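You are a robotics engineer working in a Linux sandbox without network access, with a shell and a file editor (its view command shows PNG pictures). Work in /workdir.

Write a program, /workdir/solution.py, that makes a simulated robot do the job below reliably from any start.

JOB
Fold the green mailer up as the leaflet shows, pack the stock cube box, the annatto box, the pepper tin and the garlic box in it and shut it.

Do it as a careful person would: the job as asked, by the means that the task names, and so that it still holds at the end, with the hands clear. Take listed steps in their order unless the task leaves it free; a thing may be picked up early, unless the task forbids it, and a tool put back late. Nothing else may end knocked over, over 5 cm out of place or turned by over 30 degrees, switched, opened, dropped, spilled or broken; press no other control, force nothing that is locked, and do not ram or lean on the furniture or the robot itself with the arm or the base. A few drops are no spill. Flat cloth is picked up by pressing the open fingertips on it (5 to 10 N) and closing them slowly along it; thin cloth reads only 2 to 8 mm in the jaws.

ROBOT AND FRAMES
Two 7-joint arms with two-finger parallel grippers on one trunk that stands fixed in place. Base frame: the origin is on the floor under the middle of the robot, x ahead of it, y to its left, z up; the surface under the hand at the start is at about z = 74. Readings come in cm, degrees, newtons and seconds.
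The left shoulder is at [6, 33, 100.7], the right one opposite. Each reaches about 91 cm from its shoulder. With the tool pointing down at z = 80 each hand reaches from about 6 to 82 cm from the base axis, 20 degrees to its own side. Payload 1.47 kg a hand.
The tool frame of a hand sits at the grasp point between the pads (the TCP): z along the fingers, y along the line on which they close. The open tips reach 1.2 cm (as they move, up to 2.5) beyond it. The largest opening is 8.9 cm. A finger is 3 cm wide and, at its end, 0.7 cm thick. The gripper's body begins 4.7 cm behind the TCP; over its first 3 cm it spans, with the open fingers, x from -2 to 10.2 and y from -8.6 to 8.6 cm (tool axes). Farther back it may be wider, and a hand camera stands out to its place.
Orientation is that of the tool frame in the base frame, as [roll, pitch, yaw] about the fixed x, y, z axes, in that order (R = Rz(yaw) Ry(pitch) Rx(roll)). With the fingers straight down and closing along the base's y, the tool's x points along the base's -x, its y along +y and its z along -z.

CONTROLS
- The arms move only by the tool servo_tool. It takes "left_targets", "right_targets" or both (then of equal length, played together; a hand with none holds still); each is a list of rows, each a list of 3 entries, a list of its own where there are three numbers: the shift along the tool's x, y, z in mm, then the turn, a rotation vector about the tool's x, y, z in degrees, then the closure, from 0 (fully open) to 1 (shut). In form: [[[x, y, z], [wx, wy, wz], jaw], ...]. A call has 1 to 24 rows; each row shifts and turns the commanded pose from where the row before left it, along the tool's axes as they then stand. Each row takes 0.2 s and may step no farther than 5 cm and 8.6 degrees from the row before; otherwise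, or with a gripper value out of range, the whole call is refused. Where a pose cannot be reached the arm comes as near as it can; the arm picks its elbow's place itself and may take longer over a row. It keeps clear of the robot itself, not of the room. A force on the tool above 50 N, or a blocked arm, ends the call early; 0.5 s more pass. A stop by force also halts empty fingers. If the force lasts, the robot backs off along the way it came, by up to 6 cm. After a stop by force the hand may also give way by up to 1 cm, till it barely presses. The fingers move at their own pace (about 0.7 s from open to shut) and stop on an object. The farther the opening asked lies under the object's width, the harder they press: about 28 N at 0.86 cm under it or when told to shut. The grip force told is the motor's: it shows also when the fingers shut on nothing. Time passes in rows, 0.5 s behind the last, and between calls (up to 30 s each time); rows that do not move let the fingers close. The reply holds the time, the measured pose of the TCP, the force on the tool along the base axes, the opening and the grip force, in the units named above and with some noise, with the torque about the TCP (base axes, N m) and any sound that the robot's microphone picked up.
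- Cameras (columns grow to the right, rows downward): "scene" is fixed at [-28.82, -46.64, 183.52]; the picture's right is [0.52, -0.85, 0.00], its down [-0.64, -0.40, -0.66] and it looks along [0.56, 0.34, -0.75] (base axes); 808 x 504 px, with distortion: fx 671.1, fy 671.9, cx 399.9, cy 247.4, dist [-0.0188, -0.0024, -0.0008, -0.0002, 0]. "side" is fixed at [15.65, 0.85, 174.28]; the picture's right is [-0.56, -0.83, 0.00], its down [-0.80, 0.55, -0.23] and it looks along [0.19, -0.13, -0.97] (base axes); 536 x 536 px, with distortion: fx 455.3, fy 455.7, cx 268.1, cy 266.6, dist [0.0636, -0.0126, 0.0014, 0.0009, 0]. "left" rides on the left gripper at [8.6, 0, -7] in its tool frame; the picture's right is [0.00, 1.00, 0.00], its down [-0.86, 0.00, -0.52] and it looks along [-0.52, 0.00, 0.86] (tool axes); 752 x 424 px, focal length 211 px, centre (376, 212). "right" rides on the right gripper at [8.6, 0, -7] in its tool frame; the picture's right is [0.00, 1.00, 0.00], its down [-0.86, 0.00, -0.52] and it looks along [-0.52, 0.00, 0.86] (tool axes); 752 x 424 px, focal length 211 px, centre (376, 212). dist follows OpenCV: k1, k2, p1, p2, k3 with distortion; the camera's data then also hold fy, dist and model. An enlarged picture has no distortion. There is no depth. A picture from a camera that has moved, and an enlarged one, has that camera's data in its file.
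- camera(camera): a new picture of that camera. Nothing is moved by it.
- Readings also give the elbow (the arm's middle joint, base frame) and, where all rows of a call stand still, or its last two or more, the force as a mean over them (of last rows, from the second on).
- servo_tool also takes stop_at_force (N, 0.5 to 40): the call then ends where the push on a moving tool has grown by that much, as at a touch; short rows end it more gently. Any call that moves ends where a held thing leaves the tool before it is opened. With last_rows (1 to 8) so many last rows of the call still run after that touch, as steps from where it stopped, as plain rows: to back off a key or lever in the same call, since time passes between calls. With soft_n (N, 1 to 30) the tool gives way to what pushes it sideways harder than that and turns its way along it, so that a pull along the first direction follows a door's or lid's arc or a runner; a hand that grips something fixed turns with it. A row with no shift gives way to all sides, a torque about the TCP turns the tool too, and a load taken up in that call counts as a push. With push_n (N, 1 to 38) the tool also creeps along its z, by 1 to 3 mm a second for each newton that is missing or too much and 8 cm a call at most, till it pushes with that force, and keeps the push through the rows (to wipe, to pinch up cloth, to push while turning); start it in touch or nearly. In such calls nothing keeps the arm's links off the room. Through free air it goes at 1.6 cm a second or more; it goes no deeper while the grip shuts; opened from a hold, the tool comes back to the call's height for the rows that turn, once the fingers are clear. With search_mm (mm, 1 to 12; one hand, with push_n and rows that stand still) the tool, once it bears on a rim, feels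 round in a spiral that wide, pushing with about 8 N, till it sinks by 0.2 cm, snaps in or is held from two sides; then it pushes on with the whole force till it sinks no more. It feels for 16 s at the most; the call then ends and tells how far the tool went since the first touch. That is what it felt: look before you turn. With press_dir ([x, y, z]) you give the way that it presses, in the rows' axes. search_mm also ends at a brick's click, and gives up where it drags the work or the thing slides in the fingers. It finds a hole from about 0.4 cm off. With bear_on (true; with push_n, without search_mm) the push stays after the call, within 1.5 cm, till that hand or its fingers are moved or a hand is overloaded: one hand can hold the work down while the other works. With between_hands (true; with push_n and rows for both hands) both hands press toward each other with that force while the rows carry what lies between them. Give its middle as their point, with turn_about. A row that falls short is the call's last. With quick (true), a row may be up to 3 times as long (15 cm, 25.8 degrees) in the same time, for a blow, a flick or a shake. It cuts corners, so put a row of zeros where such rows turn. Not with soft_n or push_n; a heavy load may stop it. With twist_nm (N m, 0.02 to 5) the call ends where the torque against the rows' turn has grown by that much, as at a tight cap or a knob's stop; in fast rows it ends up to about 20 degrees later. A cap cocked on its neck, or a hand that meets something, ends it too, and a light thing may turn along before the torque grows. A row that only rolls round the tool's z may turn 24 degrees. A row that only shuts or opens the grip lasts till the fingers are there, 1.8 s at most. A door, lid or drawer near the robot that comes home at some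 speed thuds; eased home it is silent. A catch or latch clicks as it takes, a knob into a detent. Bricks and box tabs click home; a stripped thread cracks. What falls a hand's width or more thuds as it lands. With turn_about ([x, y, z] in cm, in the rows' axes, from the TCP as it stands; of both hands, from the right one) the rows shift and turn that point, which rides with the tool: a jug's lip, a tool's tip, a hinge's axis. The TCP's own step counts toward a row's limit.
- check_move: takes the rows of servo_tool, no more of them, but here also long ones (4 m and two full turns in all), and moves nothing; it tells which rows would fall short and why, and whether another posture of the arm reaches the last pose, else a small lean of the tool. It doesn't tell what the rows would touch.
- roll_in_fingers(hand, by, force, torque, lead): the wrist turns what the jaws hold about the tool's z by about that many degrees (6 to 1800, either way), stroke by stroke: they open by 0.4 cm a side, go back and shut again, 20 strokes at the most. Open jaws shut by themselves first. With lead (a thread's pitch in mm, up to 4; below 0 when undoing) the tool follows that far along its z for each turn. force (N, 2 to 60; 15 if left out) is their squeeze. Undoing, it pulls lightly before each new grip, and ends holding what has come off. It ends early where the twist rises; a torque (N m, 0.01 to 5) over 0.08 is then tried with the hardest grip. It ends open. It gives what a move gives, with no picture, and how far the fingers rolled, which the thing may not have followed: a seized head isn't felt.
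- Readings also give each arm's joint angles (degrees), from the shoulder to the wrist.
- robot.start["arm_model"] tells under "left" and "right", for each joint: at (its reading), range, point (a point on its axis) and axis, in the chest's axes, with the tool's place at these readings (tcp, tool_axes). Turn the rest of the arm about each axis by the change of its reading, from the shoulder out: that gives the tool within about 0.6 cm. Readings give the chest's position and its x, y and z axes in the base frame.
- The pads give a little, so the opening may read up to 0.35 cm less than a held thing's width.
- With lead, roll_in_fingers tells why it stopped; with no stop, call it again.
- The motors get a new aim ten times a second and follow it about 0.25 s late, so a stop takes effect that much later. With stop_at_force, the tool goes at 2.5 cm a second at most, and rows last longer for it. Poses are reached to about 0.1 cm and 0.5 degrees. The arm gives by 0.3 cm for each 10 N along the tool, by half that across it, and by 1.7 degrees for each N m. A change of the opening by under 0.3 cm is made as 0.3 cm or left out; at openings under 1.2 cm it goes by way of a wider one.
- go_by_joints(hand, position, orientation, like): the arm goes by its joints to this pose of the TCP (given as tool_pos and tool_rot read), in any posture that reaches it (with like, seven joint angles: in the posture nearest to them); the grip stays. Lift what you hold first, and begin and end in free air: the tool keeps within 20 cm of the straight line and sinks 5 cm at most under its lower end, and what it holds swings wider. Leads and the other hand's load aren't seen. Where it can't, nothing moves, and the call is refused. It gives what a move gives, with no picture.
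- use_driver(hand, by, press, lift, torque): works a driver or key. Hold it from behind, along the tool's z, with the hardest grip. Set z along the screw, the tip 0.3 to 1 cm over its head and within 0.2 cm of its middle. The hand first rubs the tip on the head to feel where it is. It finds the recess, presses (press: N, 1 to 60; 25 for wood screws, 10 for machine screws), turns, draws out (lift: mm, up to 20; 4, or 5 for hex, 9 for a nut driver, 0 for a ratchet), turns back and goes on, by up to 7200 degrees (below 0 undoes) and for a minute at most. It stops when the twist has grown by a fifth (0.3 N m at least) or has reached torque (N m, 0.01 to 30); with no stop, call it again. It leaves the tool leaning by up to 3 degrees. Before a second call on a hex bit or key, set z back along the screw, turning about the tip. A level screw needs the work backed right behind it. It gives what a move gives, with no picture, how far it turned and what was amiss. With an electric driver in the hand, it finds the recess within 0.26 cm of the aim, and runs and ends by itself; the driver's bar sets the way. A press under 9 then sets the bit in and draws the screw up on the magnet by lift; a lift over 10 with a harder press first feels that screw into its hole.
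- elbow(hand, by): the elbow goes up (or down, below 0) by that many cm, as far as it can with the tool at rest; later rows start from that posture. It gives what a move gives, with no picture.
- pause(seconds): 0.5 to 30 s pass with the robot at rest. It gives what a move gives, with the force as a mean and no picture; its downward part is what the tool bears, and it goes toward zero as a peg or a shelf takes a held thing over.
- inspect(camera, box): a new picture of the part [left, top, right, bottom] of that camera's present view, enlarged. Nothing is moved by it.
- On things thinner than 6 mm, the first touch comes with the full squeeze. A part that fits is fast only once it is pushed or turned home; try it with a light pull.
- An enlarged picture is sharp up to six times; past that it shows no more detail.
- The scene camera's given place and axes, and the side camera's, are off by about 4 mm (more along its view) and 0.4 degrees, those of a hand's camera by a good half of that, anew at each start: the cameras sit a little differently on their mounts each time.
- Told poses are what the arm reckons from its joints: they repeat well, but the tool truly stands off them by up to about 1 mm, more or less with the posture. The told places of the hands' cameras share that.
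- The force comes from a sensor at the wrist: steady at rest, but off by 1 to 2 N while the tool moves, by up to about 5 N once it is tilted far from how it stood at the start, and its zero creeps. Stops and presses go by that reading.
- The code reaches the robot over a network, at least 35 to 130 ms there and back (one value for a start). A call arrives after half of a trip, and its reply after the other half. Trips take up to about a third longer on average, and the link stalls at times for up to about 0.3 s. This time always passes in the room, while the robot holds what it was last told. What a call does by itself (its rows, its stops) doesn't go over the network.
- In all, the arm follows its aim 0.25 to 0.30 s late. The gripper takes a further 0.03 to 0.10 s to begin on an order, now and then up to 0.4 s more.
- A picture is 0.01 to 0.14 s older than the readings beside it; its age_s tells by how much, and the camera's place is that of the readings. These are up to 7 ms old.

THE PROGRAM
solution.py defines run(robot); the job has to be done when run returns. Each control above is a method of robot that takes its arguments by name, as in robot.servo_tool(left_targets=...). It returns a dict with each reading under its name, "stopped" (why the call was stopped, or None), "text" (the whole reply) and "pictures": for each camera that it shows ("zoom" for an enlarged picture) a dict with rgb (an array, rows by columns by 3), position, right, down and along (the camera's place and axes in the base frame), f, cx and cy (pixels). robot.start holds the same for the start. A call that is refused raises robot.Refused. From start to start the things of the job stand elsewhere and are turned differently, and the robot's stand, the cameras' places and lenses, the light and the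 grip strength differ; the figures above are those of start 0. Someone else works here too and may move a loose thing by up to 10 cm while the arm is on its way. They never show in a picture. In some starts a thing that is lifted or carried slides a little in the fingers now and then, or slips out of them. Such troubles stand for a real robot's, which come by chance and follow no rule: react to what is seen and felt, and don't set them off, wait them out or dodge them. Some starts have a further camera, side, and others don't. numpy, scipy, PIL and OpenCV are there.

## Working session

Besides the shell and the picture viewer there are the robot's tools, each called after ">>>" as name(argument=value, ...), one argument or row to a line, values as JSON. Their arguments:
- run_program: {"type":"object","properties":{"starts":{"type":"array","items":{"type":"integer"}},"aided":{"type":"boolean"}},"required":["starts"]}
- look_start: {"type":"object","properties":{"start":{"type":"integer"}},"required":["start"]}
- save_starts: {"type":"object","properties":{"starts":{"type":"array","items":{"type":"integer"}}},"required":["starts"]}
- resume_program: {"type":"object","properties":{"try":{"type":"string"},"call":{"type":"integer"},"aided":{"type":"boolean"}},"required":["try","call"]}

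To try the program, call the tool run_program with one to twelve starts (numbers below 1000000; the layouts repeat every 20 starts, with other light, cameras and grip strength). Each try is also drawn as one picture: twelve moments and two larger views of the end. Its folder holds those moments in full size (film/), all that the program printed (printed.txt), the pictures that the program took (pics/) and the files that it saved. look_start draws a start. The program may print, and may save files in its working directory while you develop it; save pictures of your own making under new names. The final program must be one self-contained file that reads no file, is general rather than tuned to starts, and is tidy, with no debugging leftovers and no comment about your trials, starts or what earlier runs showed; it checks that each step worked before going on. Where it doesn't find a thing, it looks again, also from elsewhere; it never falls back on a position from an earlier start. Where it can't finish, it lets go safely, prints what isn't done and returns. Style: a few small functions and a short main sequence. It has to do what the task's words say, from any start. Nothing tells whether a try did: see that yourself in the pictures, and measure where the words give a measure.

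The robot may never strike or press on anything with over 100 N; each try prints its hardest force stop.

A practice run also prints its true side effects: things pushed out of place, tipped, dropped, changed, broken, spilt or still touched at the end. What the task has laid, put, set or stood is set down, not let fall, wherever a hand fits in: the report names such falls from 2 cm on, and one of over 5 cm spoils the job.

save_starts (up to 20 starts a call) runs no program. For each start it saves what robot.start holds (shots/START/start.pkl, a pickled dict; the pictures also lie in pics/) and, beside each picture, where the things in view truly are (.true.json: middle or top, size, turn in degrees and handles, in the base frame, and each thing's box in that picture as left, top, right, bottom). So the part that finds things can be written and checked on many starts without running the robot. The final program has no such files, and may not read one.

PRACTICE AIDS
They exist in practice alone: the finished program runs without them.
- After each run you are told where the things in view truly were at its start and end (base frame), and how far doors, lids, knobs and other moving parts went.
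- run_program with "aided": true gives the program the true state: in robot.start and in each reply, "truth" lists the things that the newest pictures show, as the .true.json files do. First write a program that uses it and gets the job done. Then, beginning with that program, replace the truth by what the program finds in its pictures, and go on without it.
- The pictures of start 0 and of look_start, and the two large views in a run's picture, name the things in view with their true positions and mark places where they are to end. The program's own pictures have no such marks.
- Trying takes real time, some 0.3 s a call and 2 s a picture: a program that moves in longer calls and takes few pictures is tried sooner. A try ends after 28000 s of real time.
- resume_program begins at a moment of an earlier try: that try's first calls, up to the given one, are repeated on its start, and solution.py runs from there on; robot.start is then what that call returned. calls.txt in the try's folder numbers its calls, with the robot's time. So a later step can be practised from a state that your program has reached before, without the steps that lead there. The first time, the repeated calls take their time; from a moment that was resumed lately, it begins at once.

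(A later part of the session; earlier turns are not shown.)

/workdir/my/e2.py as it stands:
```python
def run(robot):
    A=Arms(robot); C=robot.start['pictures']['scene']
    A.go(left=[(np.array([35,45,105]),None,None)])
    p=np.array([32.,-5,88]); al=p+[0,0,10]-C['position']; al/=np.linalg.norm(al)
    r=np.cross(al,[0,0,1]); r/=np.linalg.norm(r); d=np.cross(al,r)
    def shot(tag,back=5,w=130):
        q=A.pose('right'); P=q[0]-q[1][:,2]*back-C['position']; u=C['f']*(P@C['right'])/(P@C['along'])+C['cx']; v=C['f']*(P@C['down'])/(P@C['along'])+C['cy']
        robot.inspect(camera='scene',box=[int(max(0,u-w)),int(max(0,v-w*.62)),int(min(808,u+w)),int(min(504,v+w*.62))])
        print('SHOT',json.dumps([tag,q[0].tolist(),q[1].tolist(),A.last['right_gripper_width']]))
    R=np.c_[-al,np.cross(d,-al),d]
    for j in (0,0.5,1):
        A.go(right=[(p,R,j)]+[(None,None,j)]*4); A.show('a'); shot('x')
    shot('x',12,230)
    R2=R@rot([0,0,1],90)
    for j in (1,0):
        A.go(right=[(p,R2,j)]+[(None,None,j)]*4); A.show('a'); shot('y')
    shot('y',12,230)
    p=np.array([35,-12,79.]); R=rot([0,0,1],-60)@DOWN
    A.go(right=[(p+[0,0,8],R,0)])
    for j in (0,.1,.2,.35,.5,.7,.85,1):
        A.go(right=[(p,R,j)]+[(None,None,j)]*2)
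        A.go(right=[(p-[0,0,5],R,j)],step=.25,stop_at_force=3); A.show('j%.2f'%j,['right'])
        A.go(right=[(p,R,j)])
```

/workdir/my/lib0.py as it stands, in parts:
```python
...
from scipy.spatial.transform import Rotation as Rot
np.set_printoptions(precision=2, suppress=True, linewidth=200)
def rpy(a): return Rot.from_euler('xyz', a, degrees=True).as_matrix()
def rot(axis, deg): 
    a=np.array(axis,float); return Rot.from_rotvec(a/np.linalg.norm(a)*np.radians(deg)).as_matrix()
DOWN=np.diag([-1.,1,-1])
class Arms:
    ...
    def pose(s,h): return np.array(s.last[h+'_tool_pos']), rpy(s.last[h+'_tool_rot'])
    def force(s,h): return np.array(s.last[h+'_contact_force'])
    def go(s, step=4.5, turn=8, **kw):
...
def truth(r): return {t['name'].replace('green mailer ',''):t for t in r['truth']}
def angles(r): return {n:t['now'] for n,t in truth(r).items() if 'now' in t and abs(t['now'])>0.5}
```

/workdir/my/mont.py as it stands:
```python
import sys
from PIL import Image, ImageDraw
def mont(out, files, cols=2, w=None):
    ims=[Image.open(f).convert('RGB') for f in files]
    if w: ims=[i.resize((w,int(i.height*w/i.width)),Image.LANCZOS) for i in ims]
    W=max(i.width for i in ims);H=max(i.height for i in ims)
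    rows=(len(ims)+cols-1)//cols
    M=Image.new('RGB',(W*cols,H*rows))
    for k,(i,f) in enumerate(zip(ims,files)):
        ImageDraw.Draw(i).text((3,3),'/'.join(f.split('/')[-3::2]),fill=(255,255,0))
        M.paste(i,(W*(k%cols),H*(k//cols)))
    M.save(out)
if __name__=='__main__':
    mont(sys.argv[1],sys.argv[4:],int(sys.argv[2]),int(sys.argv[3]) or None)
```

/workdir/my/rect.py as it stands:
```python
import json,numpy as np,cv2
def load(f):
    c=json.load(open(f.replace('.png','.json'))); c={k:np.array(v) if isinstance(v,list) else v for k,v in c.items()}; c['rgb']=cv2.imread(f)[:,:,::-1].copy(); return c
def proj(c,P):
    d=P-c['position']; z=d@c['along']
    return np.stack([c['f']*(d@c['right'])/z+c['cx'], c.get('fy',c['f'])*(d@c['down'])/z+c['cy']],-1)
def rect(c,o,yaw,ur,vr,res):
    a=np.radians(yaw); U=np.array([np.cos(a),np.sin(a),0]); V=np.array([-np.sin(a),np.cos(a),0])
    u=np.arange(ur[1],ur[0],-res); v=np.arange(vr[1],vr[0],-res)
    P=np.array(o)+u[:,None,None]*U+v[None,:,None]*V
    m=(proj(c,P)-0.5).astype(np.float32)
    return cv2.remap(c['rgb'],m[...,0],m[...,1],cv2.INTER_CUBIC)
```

View /workdir/my/m.png

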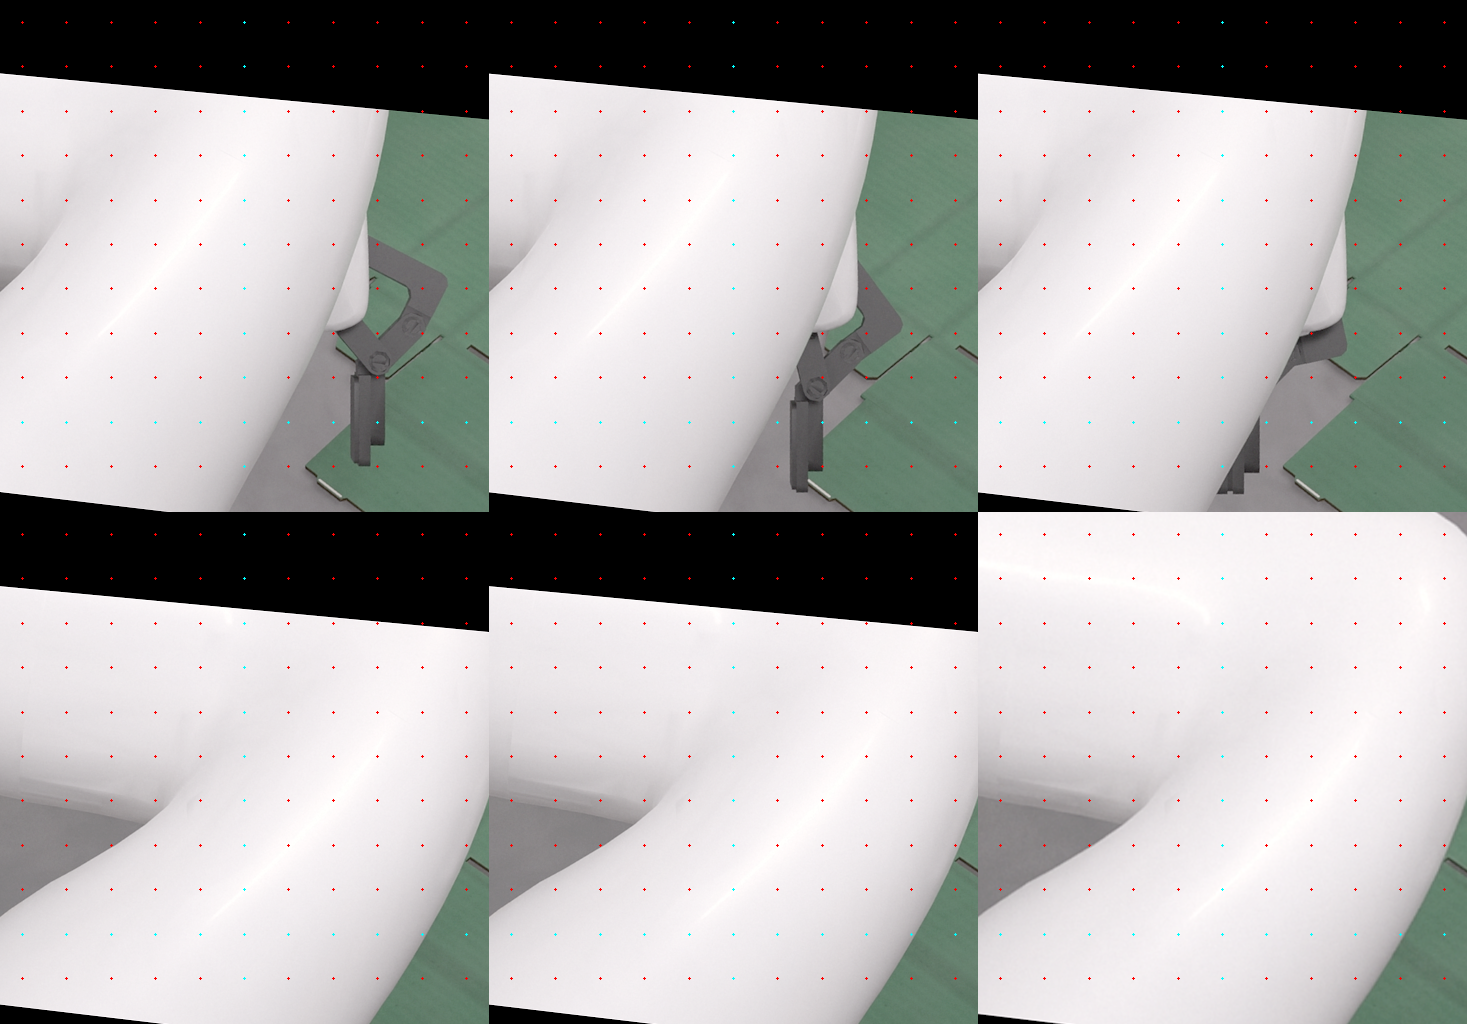

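```bash
cd /workdir
python3 - <<'E'
s=open('my/e2.py').read()
s=s[:s.index("    p=np.array([35,-12,79.])")]
s=s.replace("    A.go(left=[(np.array([35,45,105]),None,None)])\n","").replace("'right'","'left'").replace("C['left']","C['right']").replace("right=","left=").replace("right_g","left_g").replace("[32.,-5,88]","[36.,14,84]")
open('my/e2.py','w').write(s)
E
cat my/lib0.py my/e2.py > solution.py
cat > my/grip.py <<'E'
import sys; sys.path.insert(0,'my')
from rect import *
import glob
d=sys.argv[1]
fs=sorted(glob.glob(d+'/pics/*zoom.png'))
S=[json.loads(l[5:]) for l in open(d+'/printed.txt') if l.startswith('SHOT')]
ims=[]
for f,(tag,p,R,w) in zip(fs,S):
    c=load(f);R=np.array(R);res=0.045
    a=np.arange(-11,11,res); z=np.arange(-19,4,res)
    P=np.array(p)+z[:,None,None]*R[:,2]+a[None,:,None]*R[:,1 if tag=='x' else 0]
    m=(proj(c,P)-.5).astype(np.float32); im=cv2.remap(c['rgb'],m[...,0],m[...,1],cv2.INTER_CUBIC)
    im=(255*(im/255.)**0.6).astype(np.uint8)
    for k in range(-10,11,2):
        for l in range(-18,4,2): cv2.circle(im,(int((k+11)/res),int((l+19)/res)),1,(255,0,0) if k and l else (0,255,255),-1)
    ims.append(im)
ims=[ims[i] for i in (0,1,2,3,4,6)]
cv2.imwrite('my/m.png',np.vstack([np.hstack(ims[:3]),np.hstack(ims[3:])])[:,:,::-1])
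E
```

```text
(no output)
```

>>> run_program(
  starts=[3],
  aided=true,
)

```text
start 3: the program ran to its end; ended at 15 s after 12 calls; force stops 0; side effects: none; picture: runs/005_start3/film.png
truly, at the start (base frame, cm): green mailer middle [36.6, 24.4, 74.1], turned -100.0 degrees; stock cube box middle [62.3, -10.6, 75.8], turned 130.0 degrees; green mailer inside top [37.0, 24.3, 74.3], turned -100.0 degrees; annatto box middle [57.1, -15.4, 75.8], turned 123.0 degrees; pepper tin middle [51.0, -18.9, 75.8], turned 129.0 degrees; garlic box middle [45.9, -23.7, 75.8], turned 125.0 degrees; green mailer back wall middle [44.7, 22.9, 74.1], turned to -0.0 degrees (shut 90.0, open 0.0); green mailer right back ear middle [42.6, 11.8, 74.1], turned to 0.0 degrees (shut 90.0, open 0.0); green mailer right outer wall middle [34.4, 12.3, 74.1], turned to -0.0 degrees (shut 90.0, open 0.0); green mailer lid middle [52.7, 21.5, 74.1], turned to -0.0 degrees (shut 90.0, open 0.0); green mailer right lid wing middle [51.0, 11.3, 74.1], turned to 0.0 degrees (shut 90.0, open 0.0); green mailer right wall top middle [33.8, 9.1, 74.1], turned to 0.0 degrees (shut 90.0, open 0.0); green mailer front wall middle [28.4, 25.9, 74.1], turned to 0.0 degrees (shut 90.0, open 0.0); green mailer left back ear middle [46.6, 34.1, 74.1], turned to 0.0 degrees (shut 90.0, open 0.0); green mailer right inner wall middle [33.3, 6.0, 74.1], turned to 0.0 degrees (shut 90.0, open 0.0); green mailer right front ear middle [26.5, 14.7, 74.1], turned to -0.0 degrees (shut 90.0, open 0.0)
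truly, at the end (base frame, cm): green mailer middle [36.6, 24.4, 74.1], turned -100.0 degrees; stock cube box middle [62.3, -10.6, 75.8], turned 130.0 degrees; green mailer inside top [37.0, 24.3, 74.3], turned -100.0 degrees; annatto box middle [57.1, -15.4, 75.8], turned 123.0 degrees; pepper tin middle [51.0, -18.9, 75.8], turned 129.0 degrees; garlic box middle [45.9, -23.7, 75.8], turned 125.0 degrees; green mailer right outer wall middle [34.4, 12.3, 74.1], turned to -0.0 degrees (shut 90.0, open 0.0); green mailer right wall top middle [33.8, 9.1, 74.1], turned to 0.0 degrees (shut 90.0, open 0.0); green mailer right back ear middle [42.6, 11.8, 74.1], turned to 0.0 degrees (shut 90.0, open 0.0); green mailer right inner wall middle [33.3, 6.0, 74.1], turned to 0.0 degrees (shut 90.0, open 0.0); green mailer right front ear middle [26.5, 14.7, 74.1], turned to -0.0 degrees (shut 90.0, open 0.0); green mailer back wall middle [44.7, 22.9, 74.1], turned to -0.0 degrees (shut 90.0, open 0.0); green mailer front wall middle [28.4, 25.9, 74.1], turned to 0.0 degrees (shut 90.0, open 0.0); green mailer right lid wing middle [51.0, 11.3, 74.1], turned to 0.0 degrees (shut 90.0, open 0.0); green mailer lid middle [52.7, 21.5, 74.1], turned to -0.0 degrees (shut 90.0, open 0.0); green mailer left outer wall middle [38.7, 36.4, 74.1], turned to -0.0 degrees (shut 90.0, open 0.0)
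truly, parts that move: green mailer back wall turns from 90 (shut) to 0 (open) degrees: -0 at the start, -0 to -0 on the way, -0 at the end; green mailer right back ear turns from 90 (shut) to 0 (open) degrees: 0 at the start, 0 to 0 on the way, 0 at the end; green mailer right outer wall turns from 90 (shut) to 0 (open) degrees: -0 at the start, -0 to -0 on the way, -0 at the end; green mailer lid turns from 90 (shut) to 0 (open) degrees: -0 at the start, -0 to -0 on the way, -0 at the end; green mailer right lid wing turns from 90 (shut) to 0 (open) degrees: 0 at the start, 0 to 0 on the way, 0 at the end; green mailer right wall top turns from 90 (shut) to 0 (open) degrees: 0 at the start, 0 to 0 on the way, 0 at the end; green mailer front wall turns from 90 (shut) to 0 (open) degrees: 0 at the start, 0 to 0 on the way, 0 at the end; green mailer left back ear turns from 90 (shut) to 0 (open) degrees: 0 at the start, 0 to 0 on the way, 0 at the end
a t=3.0 l: p[35.99 13.97 83.96] err[-0.01 -0.03 -0.04] F[ 0.5 -1.1  0.1] w8.88 r: p[ 40.96 -21.54 105.44] err[0. 0. 0.] F[-0.1 -0.2  0.1] w8.88
SHOT ["x", [35.99, 13.97, 83.96], [[-0.5203391531931151, -0.7309340715468311, -0.44156828317514396], [-0.5560465443649385, 0.6824467865362783, -0.47442451880791103], [0.6481199010631309, -0.0013291344098620705, -0.7615371476478597]], 8.88]
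a t=5.1 l: p[35.99 13.97 83.96] err[-0.01 -0.03 -0.04] F[ 0.5 -1.2 -0.1] w4.4 r: p[ 40.96 -21.54 105.44] err[0. 0. 0.] F[-0.1 -0.2  0.1] w8.88
SHOT ["x", [35.99, 13.97, 83.96], [[-0.5213088444781047, -0.7297418645361012, -0.4423956371985123], [-0.55513753477388, 0.6837214670793179, -0.47365311456812387], [0.6481199010631309, -0.001329134409862015, -0.7615371476478596]], 4.4]
a t=7.1 l: p[35.99 13.97 83.96] err[-0.01 -0.03 -0.04] F[ 0.7 -1.4  0. ] w0.0 r: p[ 40.96 -21.54 105.44] err[0. 0. 0.] F[-0.1 -0.1  0.1] w8.88
SHOT ["x", [35.99, 13.97, 83.96], [[-0.5213088444781047, -0.7305128787305162, -0.4411213242156374], [-0.5551375347738798, 0.6828937454957849, -0.47484571162422595], [0.6481199010631309, -0.0026582647709501583, -0.7615336679847615]], 0.0]
SHOT ["x", [35.99, 13.97, 83.96], [[-0.5213088444781047, -0.7305128787305162, -0.4411213242156374], [-0.5551375347738798, 0.6828937454957849, -0.47484571162422595], [0.6481199010631309, -0.0026582647709501583, -0.7615336679847615]], 0.0]
a t=13.0 l: p[36.01 14.02 84.06] err[0.01 0.02 0.06] F[ 0.4 -0.9  0. ] w0.0 r: p[ 40.96 -21.54 105.44] err[0. 0. 0.] F[-0.2  0.   0.1] w8.88
SHOT ["y", [36.01, 14.02, 84.06], [[-0.731349245962144, 0.5194831484866324, -0.4418886045928532], [0.6819942050951026, 0.5537466359851384, -0.47775366806738595], [-0.003490651415223728, -0.6507702525266181, -0.7592666815942466]], 0.0]
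a t=15.2 l: p[36.02 14.02 84.03] err[0.02 0.02 0.03] F[ 0.3 -0.6  0.1] w8.88 r: p[ 40.96 -21.54 105.44] err[0. 0. 0.] F[-0.2  0.   0.2] w8.88
SHOT ["y", [36.02, 14.02, 84.03], [[-0.731349245962144, 0.5194831484866324, -0.4418886045928532], [0.6819942050951026, 0.5537466359851384, -0.47775366806738595], [-0.003490651415223728, -0.6507702525266181, -0.7592666815942466]], 8.88]
SHOT ["y", [36.02, 14.02, 84.03], [[-0.731349245962144, 0.5194831484866324, -0.4418886045928532], [0.6819942050951026, 0.5537466359851384, -0.47775366806738595], [-0.003490651415223728, -0.6507702525266181, -0.7592666815942466]], 8.88]
```

```bash
cd /workdir; d=$(ls -d runs/*|tail -1); grep '^a ' $d/printed.txt | cut -c-70; python3 my/grip.py $d
```

```text
a t=3.0 l: p[35.99 13.97 83.96] err[-0.01 -0.03 -0.04] F[ 0.5 -1.1  0.
a t=5.1 l: p[35.99 13.97 83.96] err[-0.01 -0.03 -0.04] F[ 0.5 -1.2 -0.
a t=7.1 l: p[35.99 13.97 83.96] err[-0.01 -0.03 -0.04] F[ 0.7 -1.4  0.
a t=13.0 l: p[36.01 14.02 84.06] err[0.01 0.02 0.06] F[ 0.4 -0.9  0. ]
a t=15.2 l: p[36.02 14.02 84.03] err[0.02 0.02 0.03] F[ 0.3 -0.6  0.1]
```

View /workdir/my/m.png

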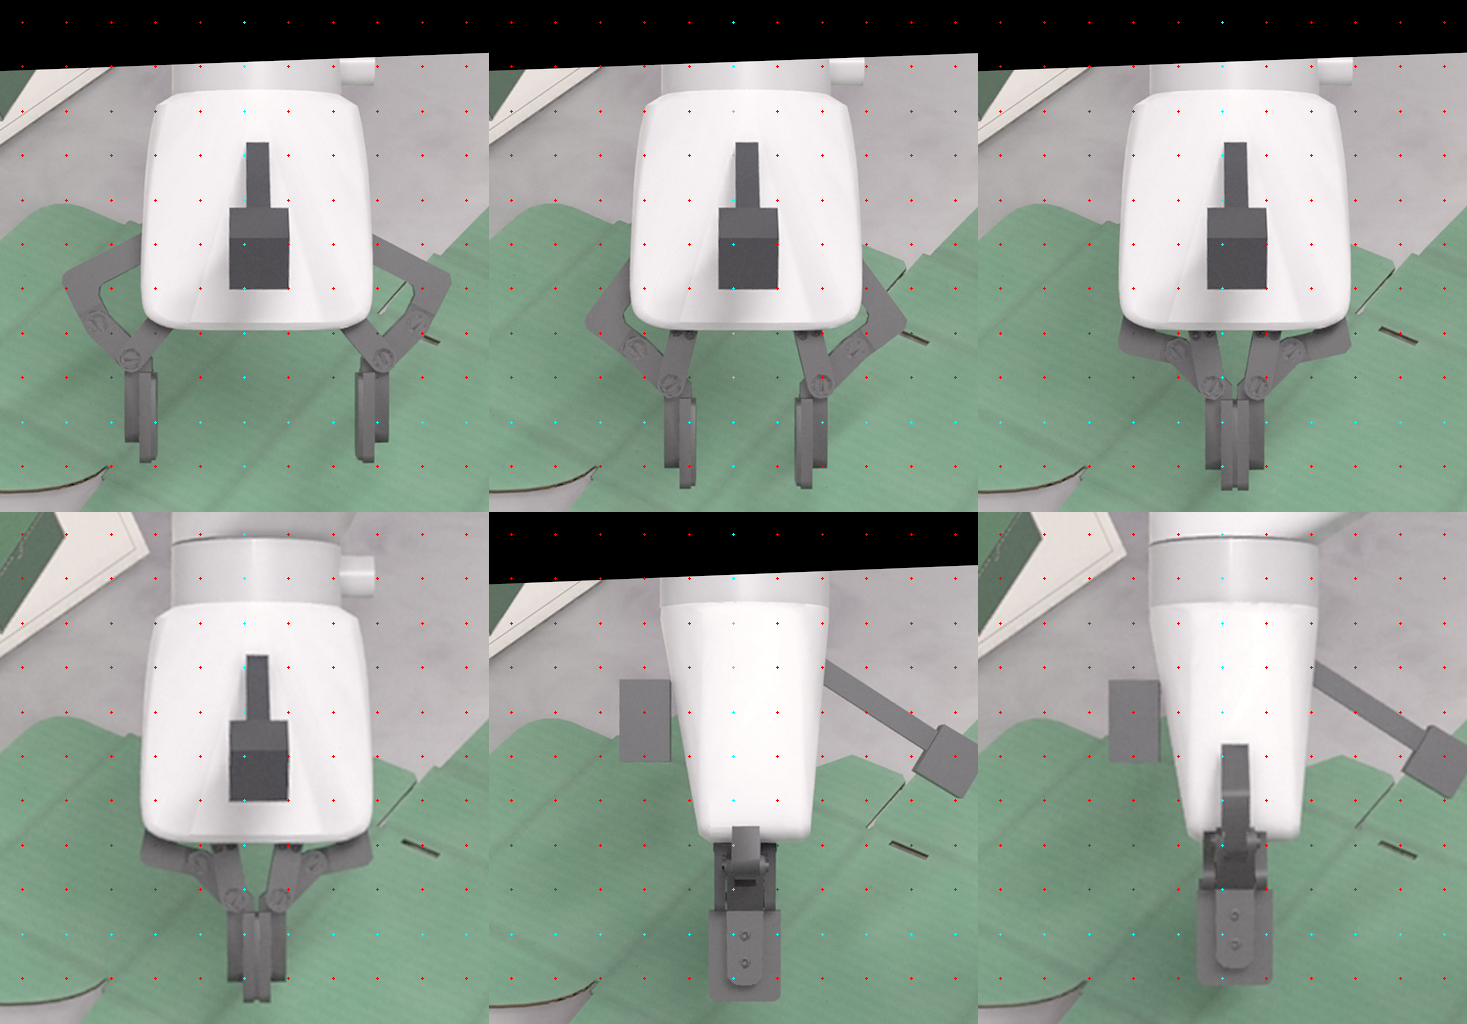

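```bash
cd /workdir
cat >> my/lib0.py <<'E'
class Frame:
    def __init__(s,r):
        T=truth(r); c=np.array(T['green mailer']['centre']); s.o=np.r_[c[:2],74.0]; s.yaw=T['green mailer']['yaw']+90; s.Y=rot([0,0,1],s.yaw)
    def tip(s,p,R,jaw=1,off=(0,0,2.47)):
        R=s.Y@R; return (s.o+s.Y@np.array(p,float)-R@np.array(off,float),R,jaw)
def hand(cam,lu=0,lv=0):
    "camera heading (deg, 0=+u), top leaning toward +u / +v"
    return rot([1,0,0],-lv)@rot([0,1,0],lu)@rot([0,0,1],cam+180)@DOWN
def rep(A,M,tag):
    m=truth(A.last)['green mailer']
    print(tag,'t%.1f'%A.last['time'],angles(A.last),'FL',M.Y.T@A.force('left'),'FR',M.Y.T@A.force('right'),'M',M.Y.T@(m['centre']-M.o),m['yaw']+90-M.yaw,m['tilt'],*[f'{h} ERR {M.Y.T@(A.pose(h)[0]-A.cmd[h][0])}' for h in('left','right') if np.linalg.norm(A.pose(h)[0]-A.cmd[h][0])>.8], *[l for l in A.last['text'].split('\n') if not l.startswith(('left','right','chest','time'))])
E
cat > my/e3.py <<'E'
def run(robot):
    A=Arms(robot); M=Frame(robot.start)
    RL=hand(-90,12,0); RR=hand(90)
    A.go(left=[M.tip([4,-4,10],RL)],right=[M.tip([-12.5,-30,15],RR)])
    A.go(left=[M.tip([4,-4,1.5],RL)],right=[M.tip([-12.5,-4,3],RR)])
    A.go(left=[M.tip([4,-4,-.2],RL)],right=[M.tip([-12.5,-4,.05],RR)],step=.4)
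    robot.inspect(camera='scene',box=[200,240,360,380])
    def st(tag,n=3): A.go(right=[(None,None,None)]*n); rep(A,M,tag)
    st('down'); print(A.last['left_joint angles'],A.last['right_joint angles'])
    def arc(a,sq=.1,dh=0):
        a=np.radians(a); return M.tip([-5.4-5.77*np.cos(a)-.15*np.sin(a)-.68+sq,-4,max(.05,5.77*np.sin(a)-min(.5,a*.8))+dh],RR)
    A.go(right=[arc(0)],step=.15); st('pushed')
    for a in (5,10,20,30,45): A.go(right=[arc(a-2.5),arc(a)],step=.3); st(a)
    robot.inspect(camera='scene',box=[200,240,360,380])
    A.go(right=[M.tip([-13,-4,3.5],RR)],step=1); st('rel'); st('wait',20)
    for a in (60,90,105,120):
        h=4.5 if a<100 else 4
        u=-5.4-h/np.tan(np.radians(a))-.85
        A.go(right=[M.tip([-13,-4,.3],RR),M.tip([-11.8,-4,.3],RR),M.tip([-9.8,-4,3],RR),M.tip([u,-4,h],RR)],step=.6); st(a)
        robot.inspect(camera='scene',box=[200,240,360,380])
        A.go(right=[M.tip([-13,-4,h],RR)],step=1); st('rel'); st('wait',20)
E
cat my/lib0.py my/e3.py > solution.py
```

```text
(no output)
```

>>> run_program(
  starts=[3],
  aided=true,
)

```text
start 3: the program ran to its end; ended at 90 s after 46 calls; force stops 0; side effects: mailer is still touched; picture: runs/006_start3/film.png
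truly, at the start (base frame, cm): green mailer middle [36.6, 24.4, 74.1], turned -100.0 degrees; stock cube box middle [62.3, -10.6, 75.8], turned 130.0 degrees; green mailer inside top [37.0, 24.3, 74.3], turned -100.0 degrees; annatto box middle [57.1, -15.4, 75.8], turned 123.0 degrees; pepper tin middle [51.0, -18.9, 75.8], turned 129.0 degrees; garlic box middle [45.9, -23.7, 75.8], turned 125.0 degrees; green mailer back wall middle [44.7, 22.9, 74.1], turned to -0.0 degrees (shut 90.0, open 0.0); green mailer right back ear middle [42.6, 11.8, 74.1], turned to 0.0 degrees (shut 90.0, open 0.0); green mailer right outer wall middle [34.4, 12.3, 74.1], turned to -0.0 degrees (shut 90.0, open 0.0); green mailer lid middle [52.7, 21.5, 74.1], turned to -0.0 degrees (shut 90.0, open 0.0); green mailer right lid wing middle [51.0, 11.3, 74.1], turned to 0.0 degrees (shut 90.0, open 0.0); green mailer right wall top middle [33.8, 9.1, 74.1], turned to 0.0 degrees (shut 90.0, open 0.0); green mailer front wall middle [28.4, 25.9, 74.1], turned to 0.0 degrees (shut 90.0, open 0.0); green mailer left back ear middle [46.6, 34.1, 74.1], turned to 0.0 degrees (shut 90.0, open 0.0); green mailer right inner wall middle [33.3, 6.0, 74.1], turned to 0.0 degrees (shut 90.0, open 0.0); green mailer right front ear middle [26.5, 14.7, 74.1], turned to -0.0 degrees (shut 90.0, open 0.0)
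truly, at the end (base frame, cm): green mailer middle [36.7, 24.3, 74.1], turned -100.0 degrees; stock cube box middle [62.3, -10.6, 75.8], turned 130.0 degrees; green mailer inside top [37.0, 24.3, 74.3], turned -100.0 degrees; annatto box middle [57.1, -15.4, 75.8], turned 123.0 degrees; pepper tin middle [51.0, -18.9, 75.8], turned 129.0 degrees; garlic box middle [45.9, -23.7, 75.8], turned 125.0 degrees; green mailer back wall middle [44.8, 22.9, 74.1], turned to 0.0 degrees (shut 90.0, open 0.0); green mailer right back ear middle [42.7, 11.7, 74.2], turned to 0.0 degrees (shut 90.0, open 0.0); green mailer front wall middle [28.5, 25.8, 74.2], turned to -0.0 degrees (shut 90.0, open 0.0); green mailer right outer wall middle [34.5, 12.3, 74.2], turned to 0.0 degrees (shut 90.0, open 0.0); green mailer right front ear middle [26.6, 14.6, 74.1], turned to 0.0 degrees (shut 90.0, open 0.0); green mailer right wall top middle [34.0, 9.1, 74.2], turned to -0.0 degrees (shut 90.0, open 0.0); green mailer lid middle [52.8, 21.5, 74.2], turned to -0.0 degrees (shut 90.0, open 0.0); green mailer right lid wing middle [51.1, 11.3, 74.1], turned to 0.0 degrees (shut 90.0, open 0.0); green mailer right inner wall middle [33.4, 5.9, 74.2], turned to -0.0 degrees (shut 90.0, open 0.0); green mailer left back ear middle [46.7, 34.1, 74.2], turned to 0.0 degrees (shut 90.0, open 0.0)
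truly, parts that move: green mailer back wall turns from 90 (shut) to 0 (open) degrees: -0 at the start, -0 to -0 on the way, 0 at the end; green mailer right back ear turns from 90 (shut) to 0 (open) degrees: 0 at the start, 0 to 0 on the way, 0 at the end; green mailer right outer wall turns from 90 (shut) to 0 (open) degrees: -0 at the start, -0 to -0 on the way, 0 at the end; green mailer lid turns from 90 (shut) to 0 (open) degrees: -0 at the start, -0 to -0 on the way, -0 at the end; green mailer right lid wing turns from 90 (shut) to 0 (open) degrees: 0 at the start, 0 to 0 on the way, 0 at the end; green mailer right wall top turns from 90 (shut) to 0 (open) degrees: 0 at the start, 0 to 0 on the way, -0 at the end; green mailer front wall turns from 90 (shut) to 0 (open) degrees: 0 at the start, 0 to 0 on the way, -0 at the end; green mailer left back ear turns from 90 (shut) to 0 (open) degrees: 0 at the start, 0 to 0 on the way, 0 at the end
down t10.2 {} FL [-3.43  1.02 12.6 ] FR [-0.36 -0.27 -0.1 ] M [0.  0.  0.1] 0.0 0
[29.6, 11.7, -9.2, 138.9, 6.2, 41.8, -84.6] [71.4, 36.7, 1.2, 100.3, -1.0, 43.0, -7.1]
pushed t13.2 {} FL [-3.41  0.92 12.6 ] FR [-0.31  0.05  0.8 ] M [0.  0.  0.1] 0.0 0
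5 t15.4 {} FL [-3.12  0.97 12.4 ] FR [ 0.02 -0.1   0.3 ] M [0.  0.  0.1] 0.0 0
10 t17.6 {} FL [-3.3   0.84 12.4 ] FR [-0.14 -0.33  0.1 ] M [0.  0.  0.1] 0.0 0
20 t20.1 {} FL [-3.08  0.78 12.3 ] FR [-0.33  0.14  0.3 ] M [0.  0.  0.1] 0.0 0
30 t22.7 {} FL [-2.97  0.7  12.3 ] FR [-0.39 -0.07  0.  ] M [0.  0.  0.1] 0.0 0
45 t25.5 {} FL [-2.64  0.55 12.  ] FR [-0.18 -0.13 -0.1 ] M [0.  0.  0.1] 0.0 0
rel t27.9 {} FL [-2.62  0.45 12.  ] FR [-0.08 -0.12  0.2 ] M [0.  0.  0.1] 0.0 0
wait t32.5 {} FL [-2.42  0.49 11.9 ] FR [-0.18 -0.13  0.1 ] M [0.  0.  0.1] 0.0 0
60 t37.9 {} FL [-2.11  0.44 11.7 ] FR [-0.39 -0.07  0.1 ] M [ 0.02 -0.1   0.1 ] 0.0 0
rel t40.7 {} FL [-2.21  0.42 11.6 ] FR [ 0.13 -0.18  0.1 ] M [ 0.02 -0.1   0.1 ] 0.0 0
wait t45.3 {} FL [-1.8   0.39 11.5 ] FR [ 0.12 -0.08  0.  ] M [ 0.02 -0.1   0.1 ] 0.0 0
90 t51.9 {} FL [-0.46  0.32 11.4 ] FR [-0.12  0.08  0.  ] M [ 0.02 -0.1   0.1 ] 0.0 0
rel t55.1 {} FL [-0.58  0.41 11.3 ] FR [ 0.15 -0.28  0.1 ] M [ 0.02 -0.1   0.1 ] 0.0 0
wait t59.7 {} FL [-0.28  0.46 11.3 ] FR [ 0.15 -0.28  0.2 ] M [ 0.02 -0.1   0.1 ] 0.0 0
105 t66.3 {} FL [-0.46  0.32 11.2 ] FR [-0.53  0.11  0.3 ] M [ 0.02 -0.1   0.1 ] 0.0 0
rel t69.7 {} FL [-0.25  0.26 11.2 ] FR [-0.2  -0.03  0.4 ] M [ 0.02 -0.1   0.1 ] 0.0 0
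wait t74.3 {} FL [-0.35  0.24 11.4 ] FR [-0.18 -0.13  0.3 ] M [ 0.02 -0.1   0.1 ] 0.0 0
120 t82.0 {} FL [-0.33  0.14 11.1 ] FR [-0.31  0.05  0.2 ] M [ 0.02 -0.1   0.1 ] 0.0 0 right ERR [-1.67 -0.06 -0.36]
rel t85.9 {} FL [-0.17  0.38 11.2 ] FR [-0.33  0.14  0.2 ] M [ 0.12 -0.08  0.1 ] 0.0 0 right ERR [-1.74 -0.09 -0.34]
wait t90.5 {} FL [-0.05  0.3  11.1 ] FR [-0.31  0.05  0.2 ] M [ 0.12 -0.08  0.1 ] 0.0 0 right ERR [-1.73 -0.09 -0.34]
```

```bash
cd /workdir; d=$(ls -d runs/*|tail -1); cat $d/printed.txt; python3 my/mont.py my/m.png 3 520 $d/pics/*zoom.png
```

```text
down t10.2 {} FL [-3.43  1.02 12.6 ] FR [-0.36 -0.27 -0.1 ] M [0.  0.  0.1] 0.0 0
[29.6, 11.7, -9.2, 138.9, 6.2, 41.8, -84.6] [71.4, 36.7, 1.2, 100.3, -1.0, 43.0, -7.1]
pushed t13.2 {} FL [-3.41  0.92 12.6 ] FR [-0.31  0.05  0.8 ] M [0.  0.  0.1] 0.0 0
5 t15.4 {} FL [-3.12  0.97 12.4 ] FR [ 0.02 -0.1   0.3 ] M [0.  0.  0.1] 0.0 0
10 t17.6 {} FL [-3.3   0.84 12.4 ] FR [-0.14 -0.33  0.1 ] M [0.  0.  0.1] 0.0 0
20 t20.1 {} FL [-3.08  0.78 12.3 ] FR [-0.33  0.14  0.3 ] M [0.  0.  0.1] 0.0 0
30 t22.7 {} FL [-2.97  0.7  12.3 ] FR [-0.39 -0.07  0.  ] M [0.  0.  0.1] 0.0 0
45 t25.5 {} FL [-2.64  0.55 12.  ] FR [-0.18 -0.13 -0.1 ] M [0.  0.  0.1] 0.0 0
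rel t27.9 {} FL [-2.62  0.45 12.  ] FR [-0.08 -0.12  0.2 ] M [0.  0.  0.1] 0.0 0
wait t32.5 {} FL [-2.42  0.49 11.9 ] FR [-0.18 -0.13  0.1 ] M [0.  0.  0.1] 0.0 0
60 t37.9 {} FL [-2.11  0.44 11.7 ] FR [-0.39 -0.07  0.1 ] M [ 0.02 -0.1   0.1 ] 0.0 0
rel t40.7 {} FL [-2.21  0.42 11.6 ] FR [ 0.13 -0.18  0.1 ] M [ 0.02 -0.1   0.1 ] 0.0 0
wait t45.3 {} FL [-1.8   0.39 11.5 ] FR [ 0.12 -0.08  0.  ] M [ 0.02 -0.1   0.1 ] 0.0 0
90 t51.9 {} FL [-0.46  0.32 11.4 ] FR [-0.12  0.08  0.  ] M [ 0.02 -0.1   0.1 ] 0.0 0
rel t55.1 {} FL [-0.58  0.41 11.3 ] FR [ 0.15 -0.28  0.1 ] M [ 0.02 -0.1   0.1 ] 0.0 0
wait t59.7 {} FL [-0.28  0.46 11.3 ] FR [ 0.15 -0.28  0.2 ] M [ 0.02 -0.1   0.1 ] 0.0 0
105 t66.3 {} FL [-0.46  0.32 11.2 ] FR [-0.53  0.11  0.3 ] M [ 0.02 -0.1   0.1 ] 0.0 0
rel t69.7 {} FL [-0.25  0.26 11.2 ] FR [-0.2  -0.03  0.4 ] M [ 0.02 -0.1   0.1 ] 0.0 0
wait t74.3 {} FL [-0.35  0.24 11.4 ] FR [-0.18 -0.13  0.3 ] M [ 0.02 -0.1   0.1 ] 0.0 0
120 t82.0 {} FL [-0.33  0.14 11.1 ] FR [-0.31  0.05  0.2 ] M [ 0.02 -0.1   0.1 ] 0.0 0 right ERR [-1.67 -0.06 -0.36]
rel t85.9 {} FL [-0.17  0.38 11.2 ] FR [-0.33  0.14  0.2 ] M [ 0.12 -0.08  0.1 ] 0.0 0 right ERR [-1.74 -0.09 -0.34]
wait t90.5 {} FL [-0.05  0.3  11.1 ] FR [-0.31  0.05  0.2 ] M [ 0.12 -0.08  0.1 ] 0.0 0 right ERR [-1.73 -0.09 -0.34]
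```

View /workdir/my/m.png

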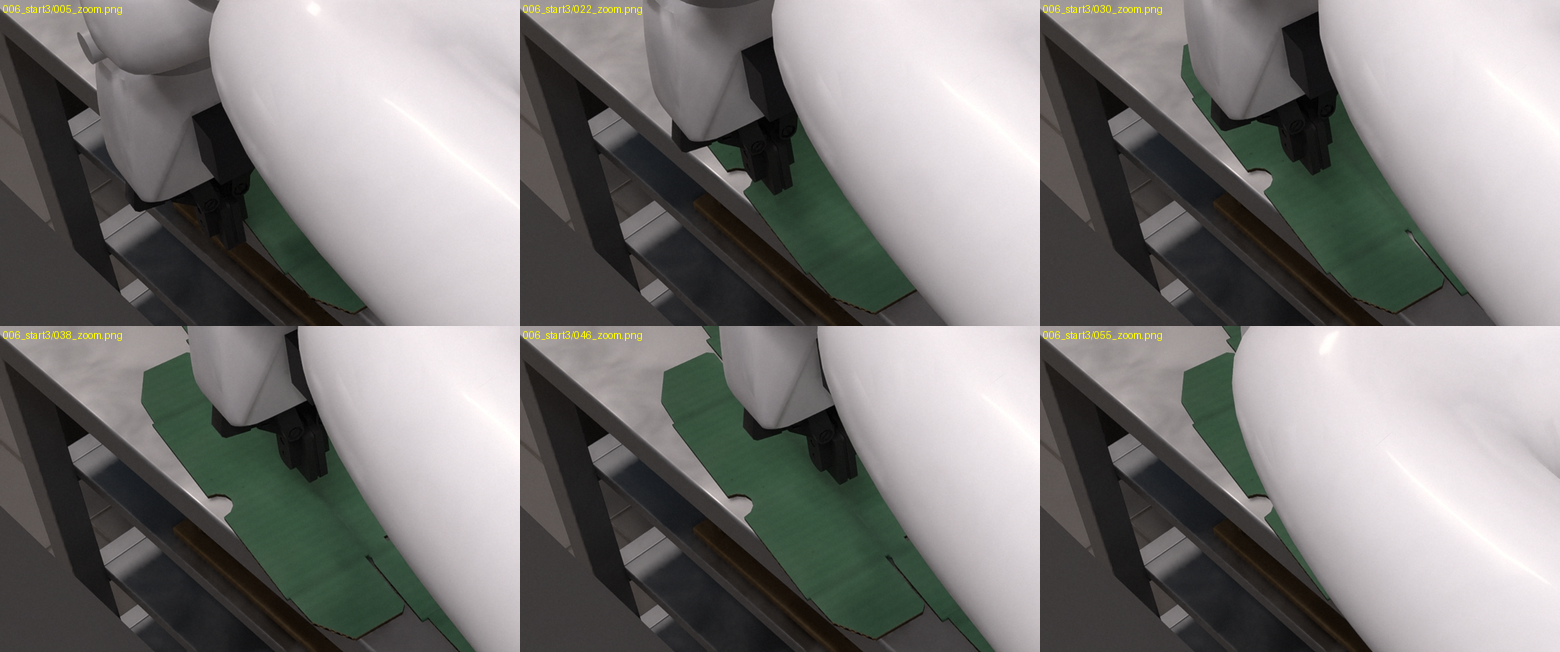

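```bash
cd /workdir; python3 - <<'E'
s=open('my/lib0.py').read()
s=s.replace("def rpy(a)","import builtins\ndef print(*a):\n    with open('log.txt','a') as f: builtins.print(*a,file=f)\ndef rpy(a)").replace("precision=2","precision=1")
open('my/lib0.py','w').write(s)
E
cat > my/e3.py <<'E'
def run(robot):
    A=Arms(robot); M=Frame(robot.start)
    RL=hand(-90,25,0); RR=hand(90)
    A.go(left=[M.tip([4.5,-4,10],RL)],right=[M.tip([-12.5,-30,15],RR)])
    A.go(left=[M.tip([4.5,3,1.5],RL)],right=[M.tip([-12.5,4,3],RR)])
    A.go(left=[M.tip([4.5,3,0],RL)],right=[M.tip([-12.5,4,.0],RR)],step=.4)
    robot.inspect(camera='scene',box=[200,240,360,380])
    def tip(): p,R=A.pose('right'); return M.Y.T@(p+R[:,2]*2.47-M.o)
    def st(tag,n=3): A.go(right=[(None,None,None)]*n); rep(A,M,f'{tag} {np.round(tip(),2).tolist()}')
    st('down')
    A.go(right=[M.tip([-10.5,4,.0],RR)],step=.15,stop_at_force=3); st('touch'); u0=tip()[0]
    def arc(a,sq=.12,dh=0):
        a=np.radians(a); return M.tip([u0+5.77-5.77*np.cos(a)-.15*np.sin(a)+sq,4,max(.0,5.77*np.sin(a)-min(.5,a*.8))+dh],RR)
    A.go(right=[arc(0)],step=.15); st('pushed')
    for a in (5,10,20,30,45): A.go(right=[arc(a-2.5),arc(a)],step=.3); st(a)
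    robot.inspect(camera='scene',box=[200,220,360,360])
    A.go(right=[M.tip([-13,4,3.5],RR)],step=1); st('rel'); st('wait',20)
    if not angles(A.last): return
    for a in (60,90,105,120):
        h=4.5 if a<100 else 4
        u=-5.4-h/np.tan(np.radians(a))-.85
        A.go(right=[M.tip([-13,4,.3],RR),M.tip([-11.8,4,.3],RR),M.tip([-9.8,4,3],RR),M.tip([u,4,h],RR)],step=.8); st(a)
        A.go(right=[M.tip([-13,4,h],RR)],step=1.5); st('rel'); 
    st('wait',20)
    robot.inspect(camera='scene',box=[200,220,360,360])
E
cat my/lib0.py my/e3.py > solution.py
```

```text
(no output)
```

>>> run_program(
  starts=[3],
  aided=true,
)

```text
start 3: the program ran to its end; ended at 36 s after 23 calls; force stops 0; side effects: mailer is still touched; picture: runs/007_start3/film.png
truly, at the start (base frame, cm): green mailer middle [36.6, 24.4, 74.1], turned -100.0 degrees; stock cube box middle [62.3, -10.6, 75.8], turned 130.0 degrees; green mailer inside top [37.0, 24.3, 74.3], turned -100.0 degrees; annatto box middle [57.1, -15.4, 75.8], turned 123.0 degrees; pepper tin middle [51.0, -18.9, 75.8], turned 129.0 degrees; garlic box middle [45.9, -23.7, 75.8], turned 125.0 degrees; green mailer back wall middle [44.7, 22.9, 74.1], turned to -0.0 degrees (shut 90.0, open 0.0); green mailer right back ear middle [42.6, 11.8, 74.1], turned to 0.0 degrees (shut 90.0, open 0.0); green mailer right outer wall middle [34.4, 12.3, 74.1], turned to -0.0 degrees (shut 90.0, open 0.0); green mailer lid middle [52.7, 21.5, 74.1], turned to -0.0 degrees (shut 90.0, open 0.0); green mailer right lid wing middle [51.0, 11.3, 74.1], turned to 0.0 degrees (shut 90.0, open 0.0); green mailer right wall top middle [33.8, 9.1, 74.1], turned to 0.0 degrees (shut 90.0, open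 0.0); green mailer front wall middle [28.4, 25.9, 74.1], turned to 0.0 degrees (shut 90.0, open 0.0); green mailer left back ear middle [46.6, 34.1, 74.1], turned to 0.0 degrees (shut 90.0, open 0.0); green mailer right inner wall middle [33.3, 6.0, 74.1], turned to 0.0 degrees (shut 90.0, open 0.0); green mailer right front ear middle [26.5, 14.7, 74.1], turned to -0.0 degrees (shut 90.0, open 0.0)
truly, at the end (base frame, cm): green mailer middle [36.6, 24.4, 74.2], turned -100.0 degrees; stock cube box middle [62.3, -10.6, 75.8], turned 130.0 degrees; green mailer inside top [37.0, 24.3, 74.3], turned -100.0 degrees; annatto box middle [57.1, -15.4, 75.8], turned 123.0 degrees; pepper tin middle [51.0, -18.9, 75.8], turned 129.0 degrees; garlic box middle [45.9, -23.7, 75.8], turned 125.0 degrees; green mailer back wall middle [44.8, 22.9, 74.1], turned to 0.0 degrees (shut 90.0, open 0.0); green mailer front wall middle [28.4, 25.8, 74.2], turned to -0.0 degrees (shut 90.0, open 0.0); green mailer left back ear middle [46.6, 34.1, 74.2], turned to 0.0 degrees (shut 90.0, open 0.0); green mailer left front ear middle [30.6, 37.0, 74.2], turned to 0.0 degrees (shut 90.0, open 0.0); green mailer left outer wall middle [38.7, 36.4, 74.2], turned to 0.0 degrees (shut 90.0, open 0.0); green mailer lid middle [52.8, 21.5, 74.2], turned to -0.0 degrees (shut 90.0, open 0.0); green mailer left lid wing middle [54.7, 31.6, 74.1], turned to 0.0 degrees (shut 90.0, open 0.0); green mailer left wall top middle [39.3, 39.6, 74.2], turned to -0.0 degrees (shut 90.0, open 0.0); green mailer right back ear middle [42.6, 11.8, 74.2], turned to 0.0 degrees (shut 90.0, open 0.0); green mailer right outer wall middle [34.4, 12.3, 74.2], turned to 0.0 degrees (shut 90.0, open 0.0)
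truly, parts that move: green mailer back wall turns from 90 (shut) to 0 (open) degrees: -0 at the start, -0 to -0 on the way, 0 at the end; green mailer right back ear turns from 90 (shut) to 0 (open) degrees: 0 at the start, 0 to 0 on the way, 0 at the end; green mailer right outer wall turns from 90 (shut) to 0 (open) degrees: -0 at the start, -0 to -0 on the way, 0 at the end; green mailer lid turns from 90 (shut) to 0 (open) degrees: -0 at the start, -0 to -0 on the way, -0 at the end; green mailer right lid wing turns from 90 (shut) to 0 (open) degrees: 0 at the start, 0 to 0 on the way, 0 at the end; green mailer right wall top turns from 90 (shut) to 0 (open) degrees: 0 at the start, 0 to 0 on the way, 0 at the end; green mailer front wall turns from 90 (shut) to 0 (open) degrees: 0 at the start, 0 to 0 on the way, -0 at the end; green mailer left back ear turns from 90 (shut) to 0 (open) degrees: 0 at the start, 0 to 0 on the way, 0 at the end
```

```bash
cd /workdir; d=$(ls -d runs/*|tail -1); ls $d; cat $d/log.txt
```

```text
calls.txt
film
film.png
log.txt
pics
printed.txt
solution.py
down [-12.5, 4.02, 0.05] t10.6 {} FL [-3.1 -0.8 11. ] FR [0.1 0.2 0.2] M [0.  0.  0.1] 0.0 0
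STOPPED stopped in row 9 (right hand): the force on the tool changed by as much as was asked; the commanded pose now lies on the row's line, as far along as the tool got
touch [-11.56, 4.13, 0.25] t14.1 {} FL [-0.4 -0.6  3.3] FR [0.7 1.1 2.9] M [0.  0.  0.2] 0.0 0
pushed [-11.56, 4.13, 0.21] t16.5 {} FL [-0.3 -0.8  3.2] FR [-0.3 -0.2  7.3] M [0.  0.  0.2] 0.0 0
5 [-11.57, 3.93, 0.25] t18.7 {} FL [-0.2 -0.7  3.1] FR [-1.5  0.1  2.4] M [0.  0.  0.2] 0.0 0
10 [-11.46, 3.88, 0.59] t20.9 {} FL [-0.2 -0.7  3.1] FR [-0.   0.2 -0.3] M [0.  0.  0.2] 0.0 0
20 [-11.22, 3.87, 1.44] t23.4 {} FL [-0.2 -0.8  3.2] FR [-0.3 -0.2 -0.1] M [0.  0.  0.2] 0.0 0
30 [-10.81, 3.92, 2.21] t26.0 {} FL [-0.  -0.9  3.1] FR [ 0.1 -0.4  0.2] M [0.  0.  0.2] 0.0 0
45 [-9.93, 3.91, 3.35] t28.8 {} FL [ 0.  -0.8  3.2] FR [-0.4 -0.2  0.3] M [0.  0.  0.2] 0.0 0
rel [-13.09, 3.86, 3.28] t31.4 {} FL [ 0.1 -1.   3.2] FR [0.1 0.  0.3] M [0.  0.  0.2] 0.0 0
wait [-13.09, 3.86, 3.28] t36.0 {} FL [ 0.  -0.7  3.1] FR [ 0.1 -0.1  0.3] M [0.  0.  0.2] 0.0 0
```

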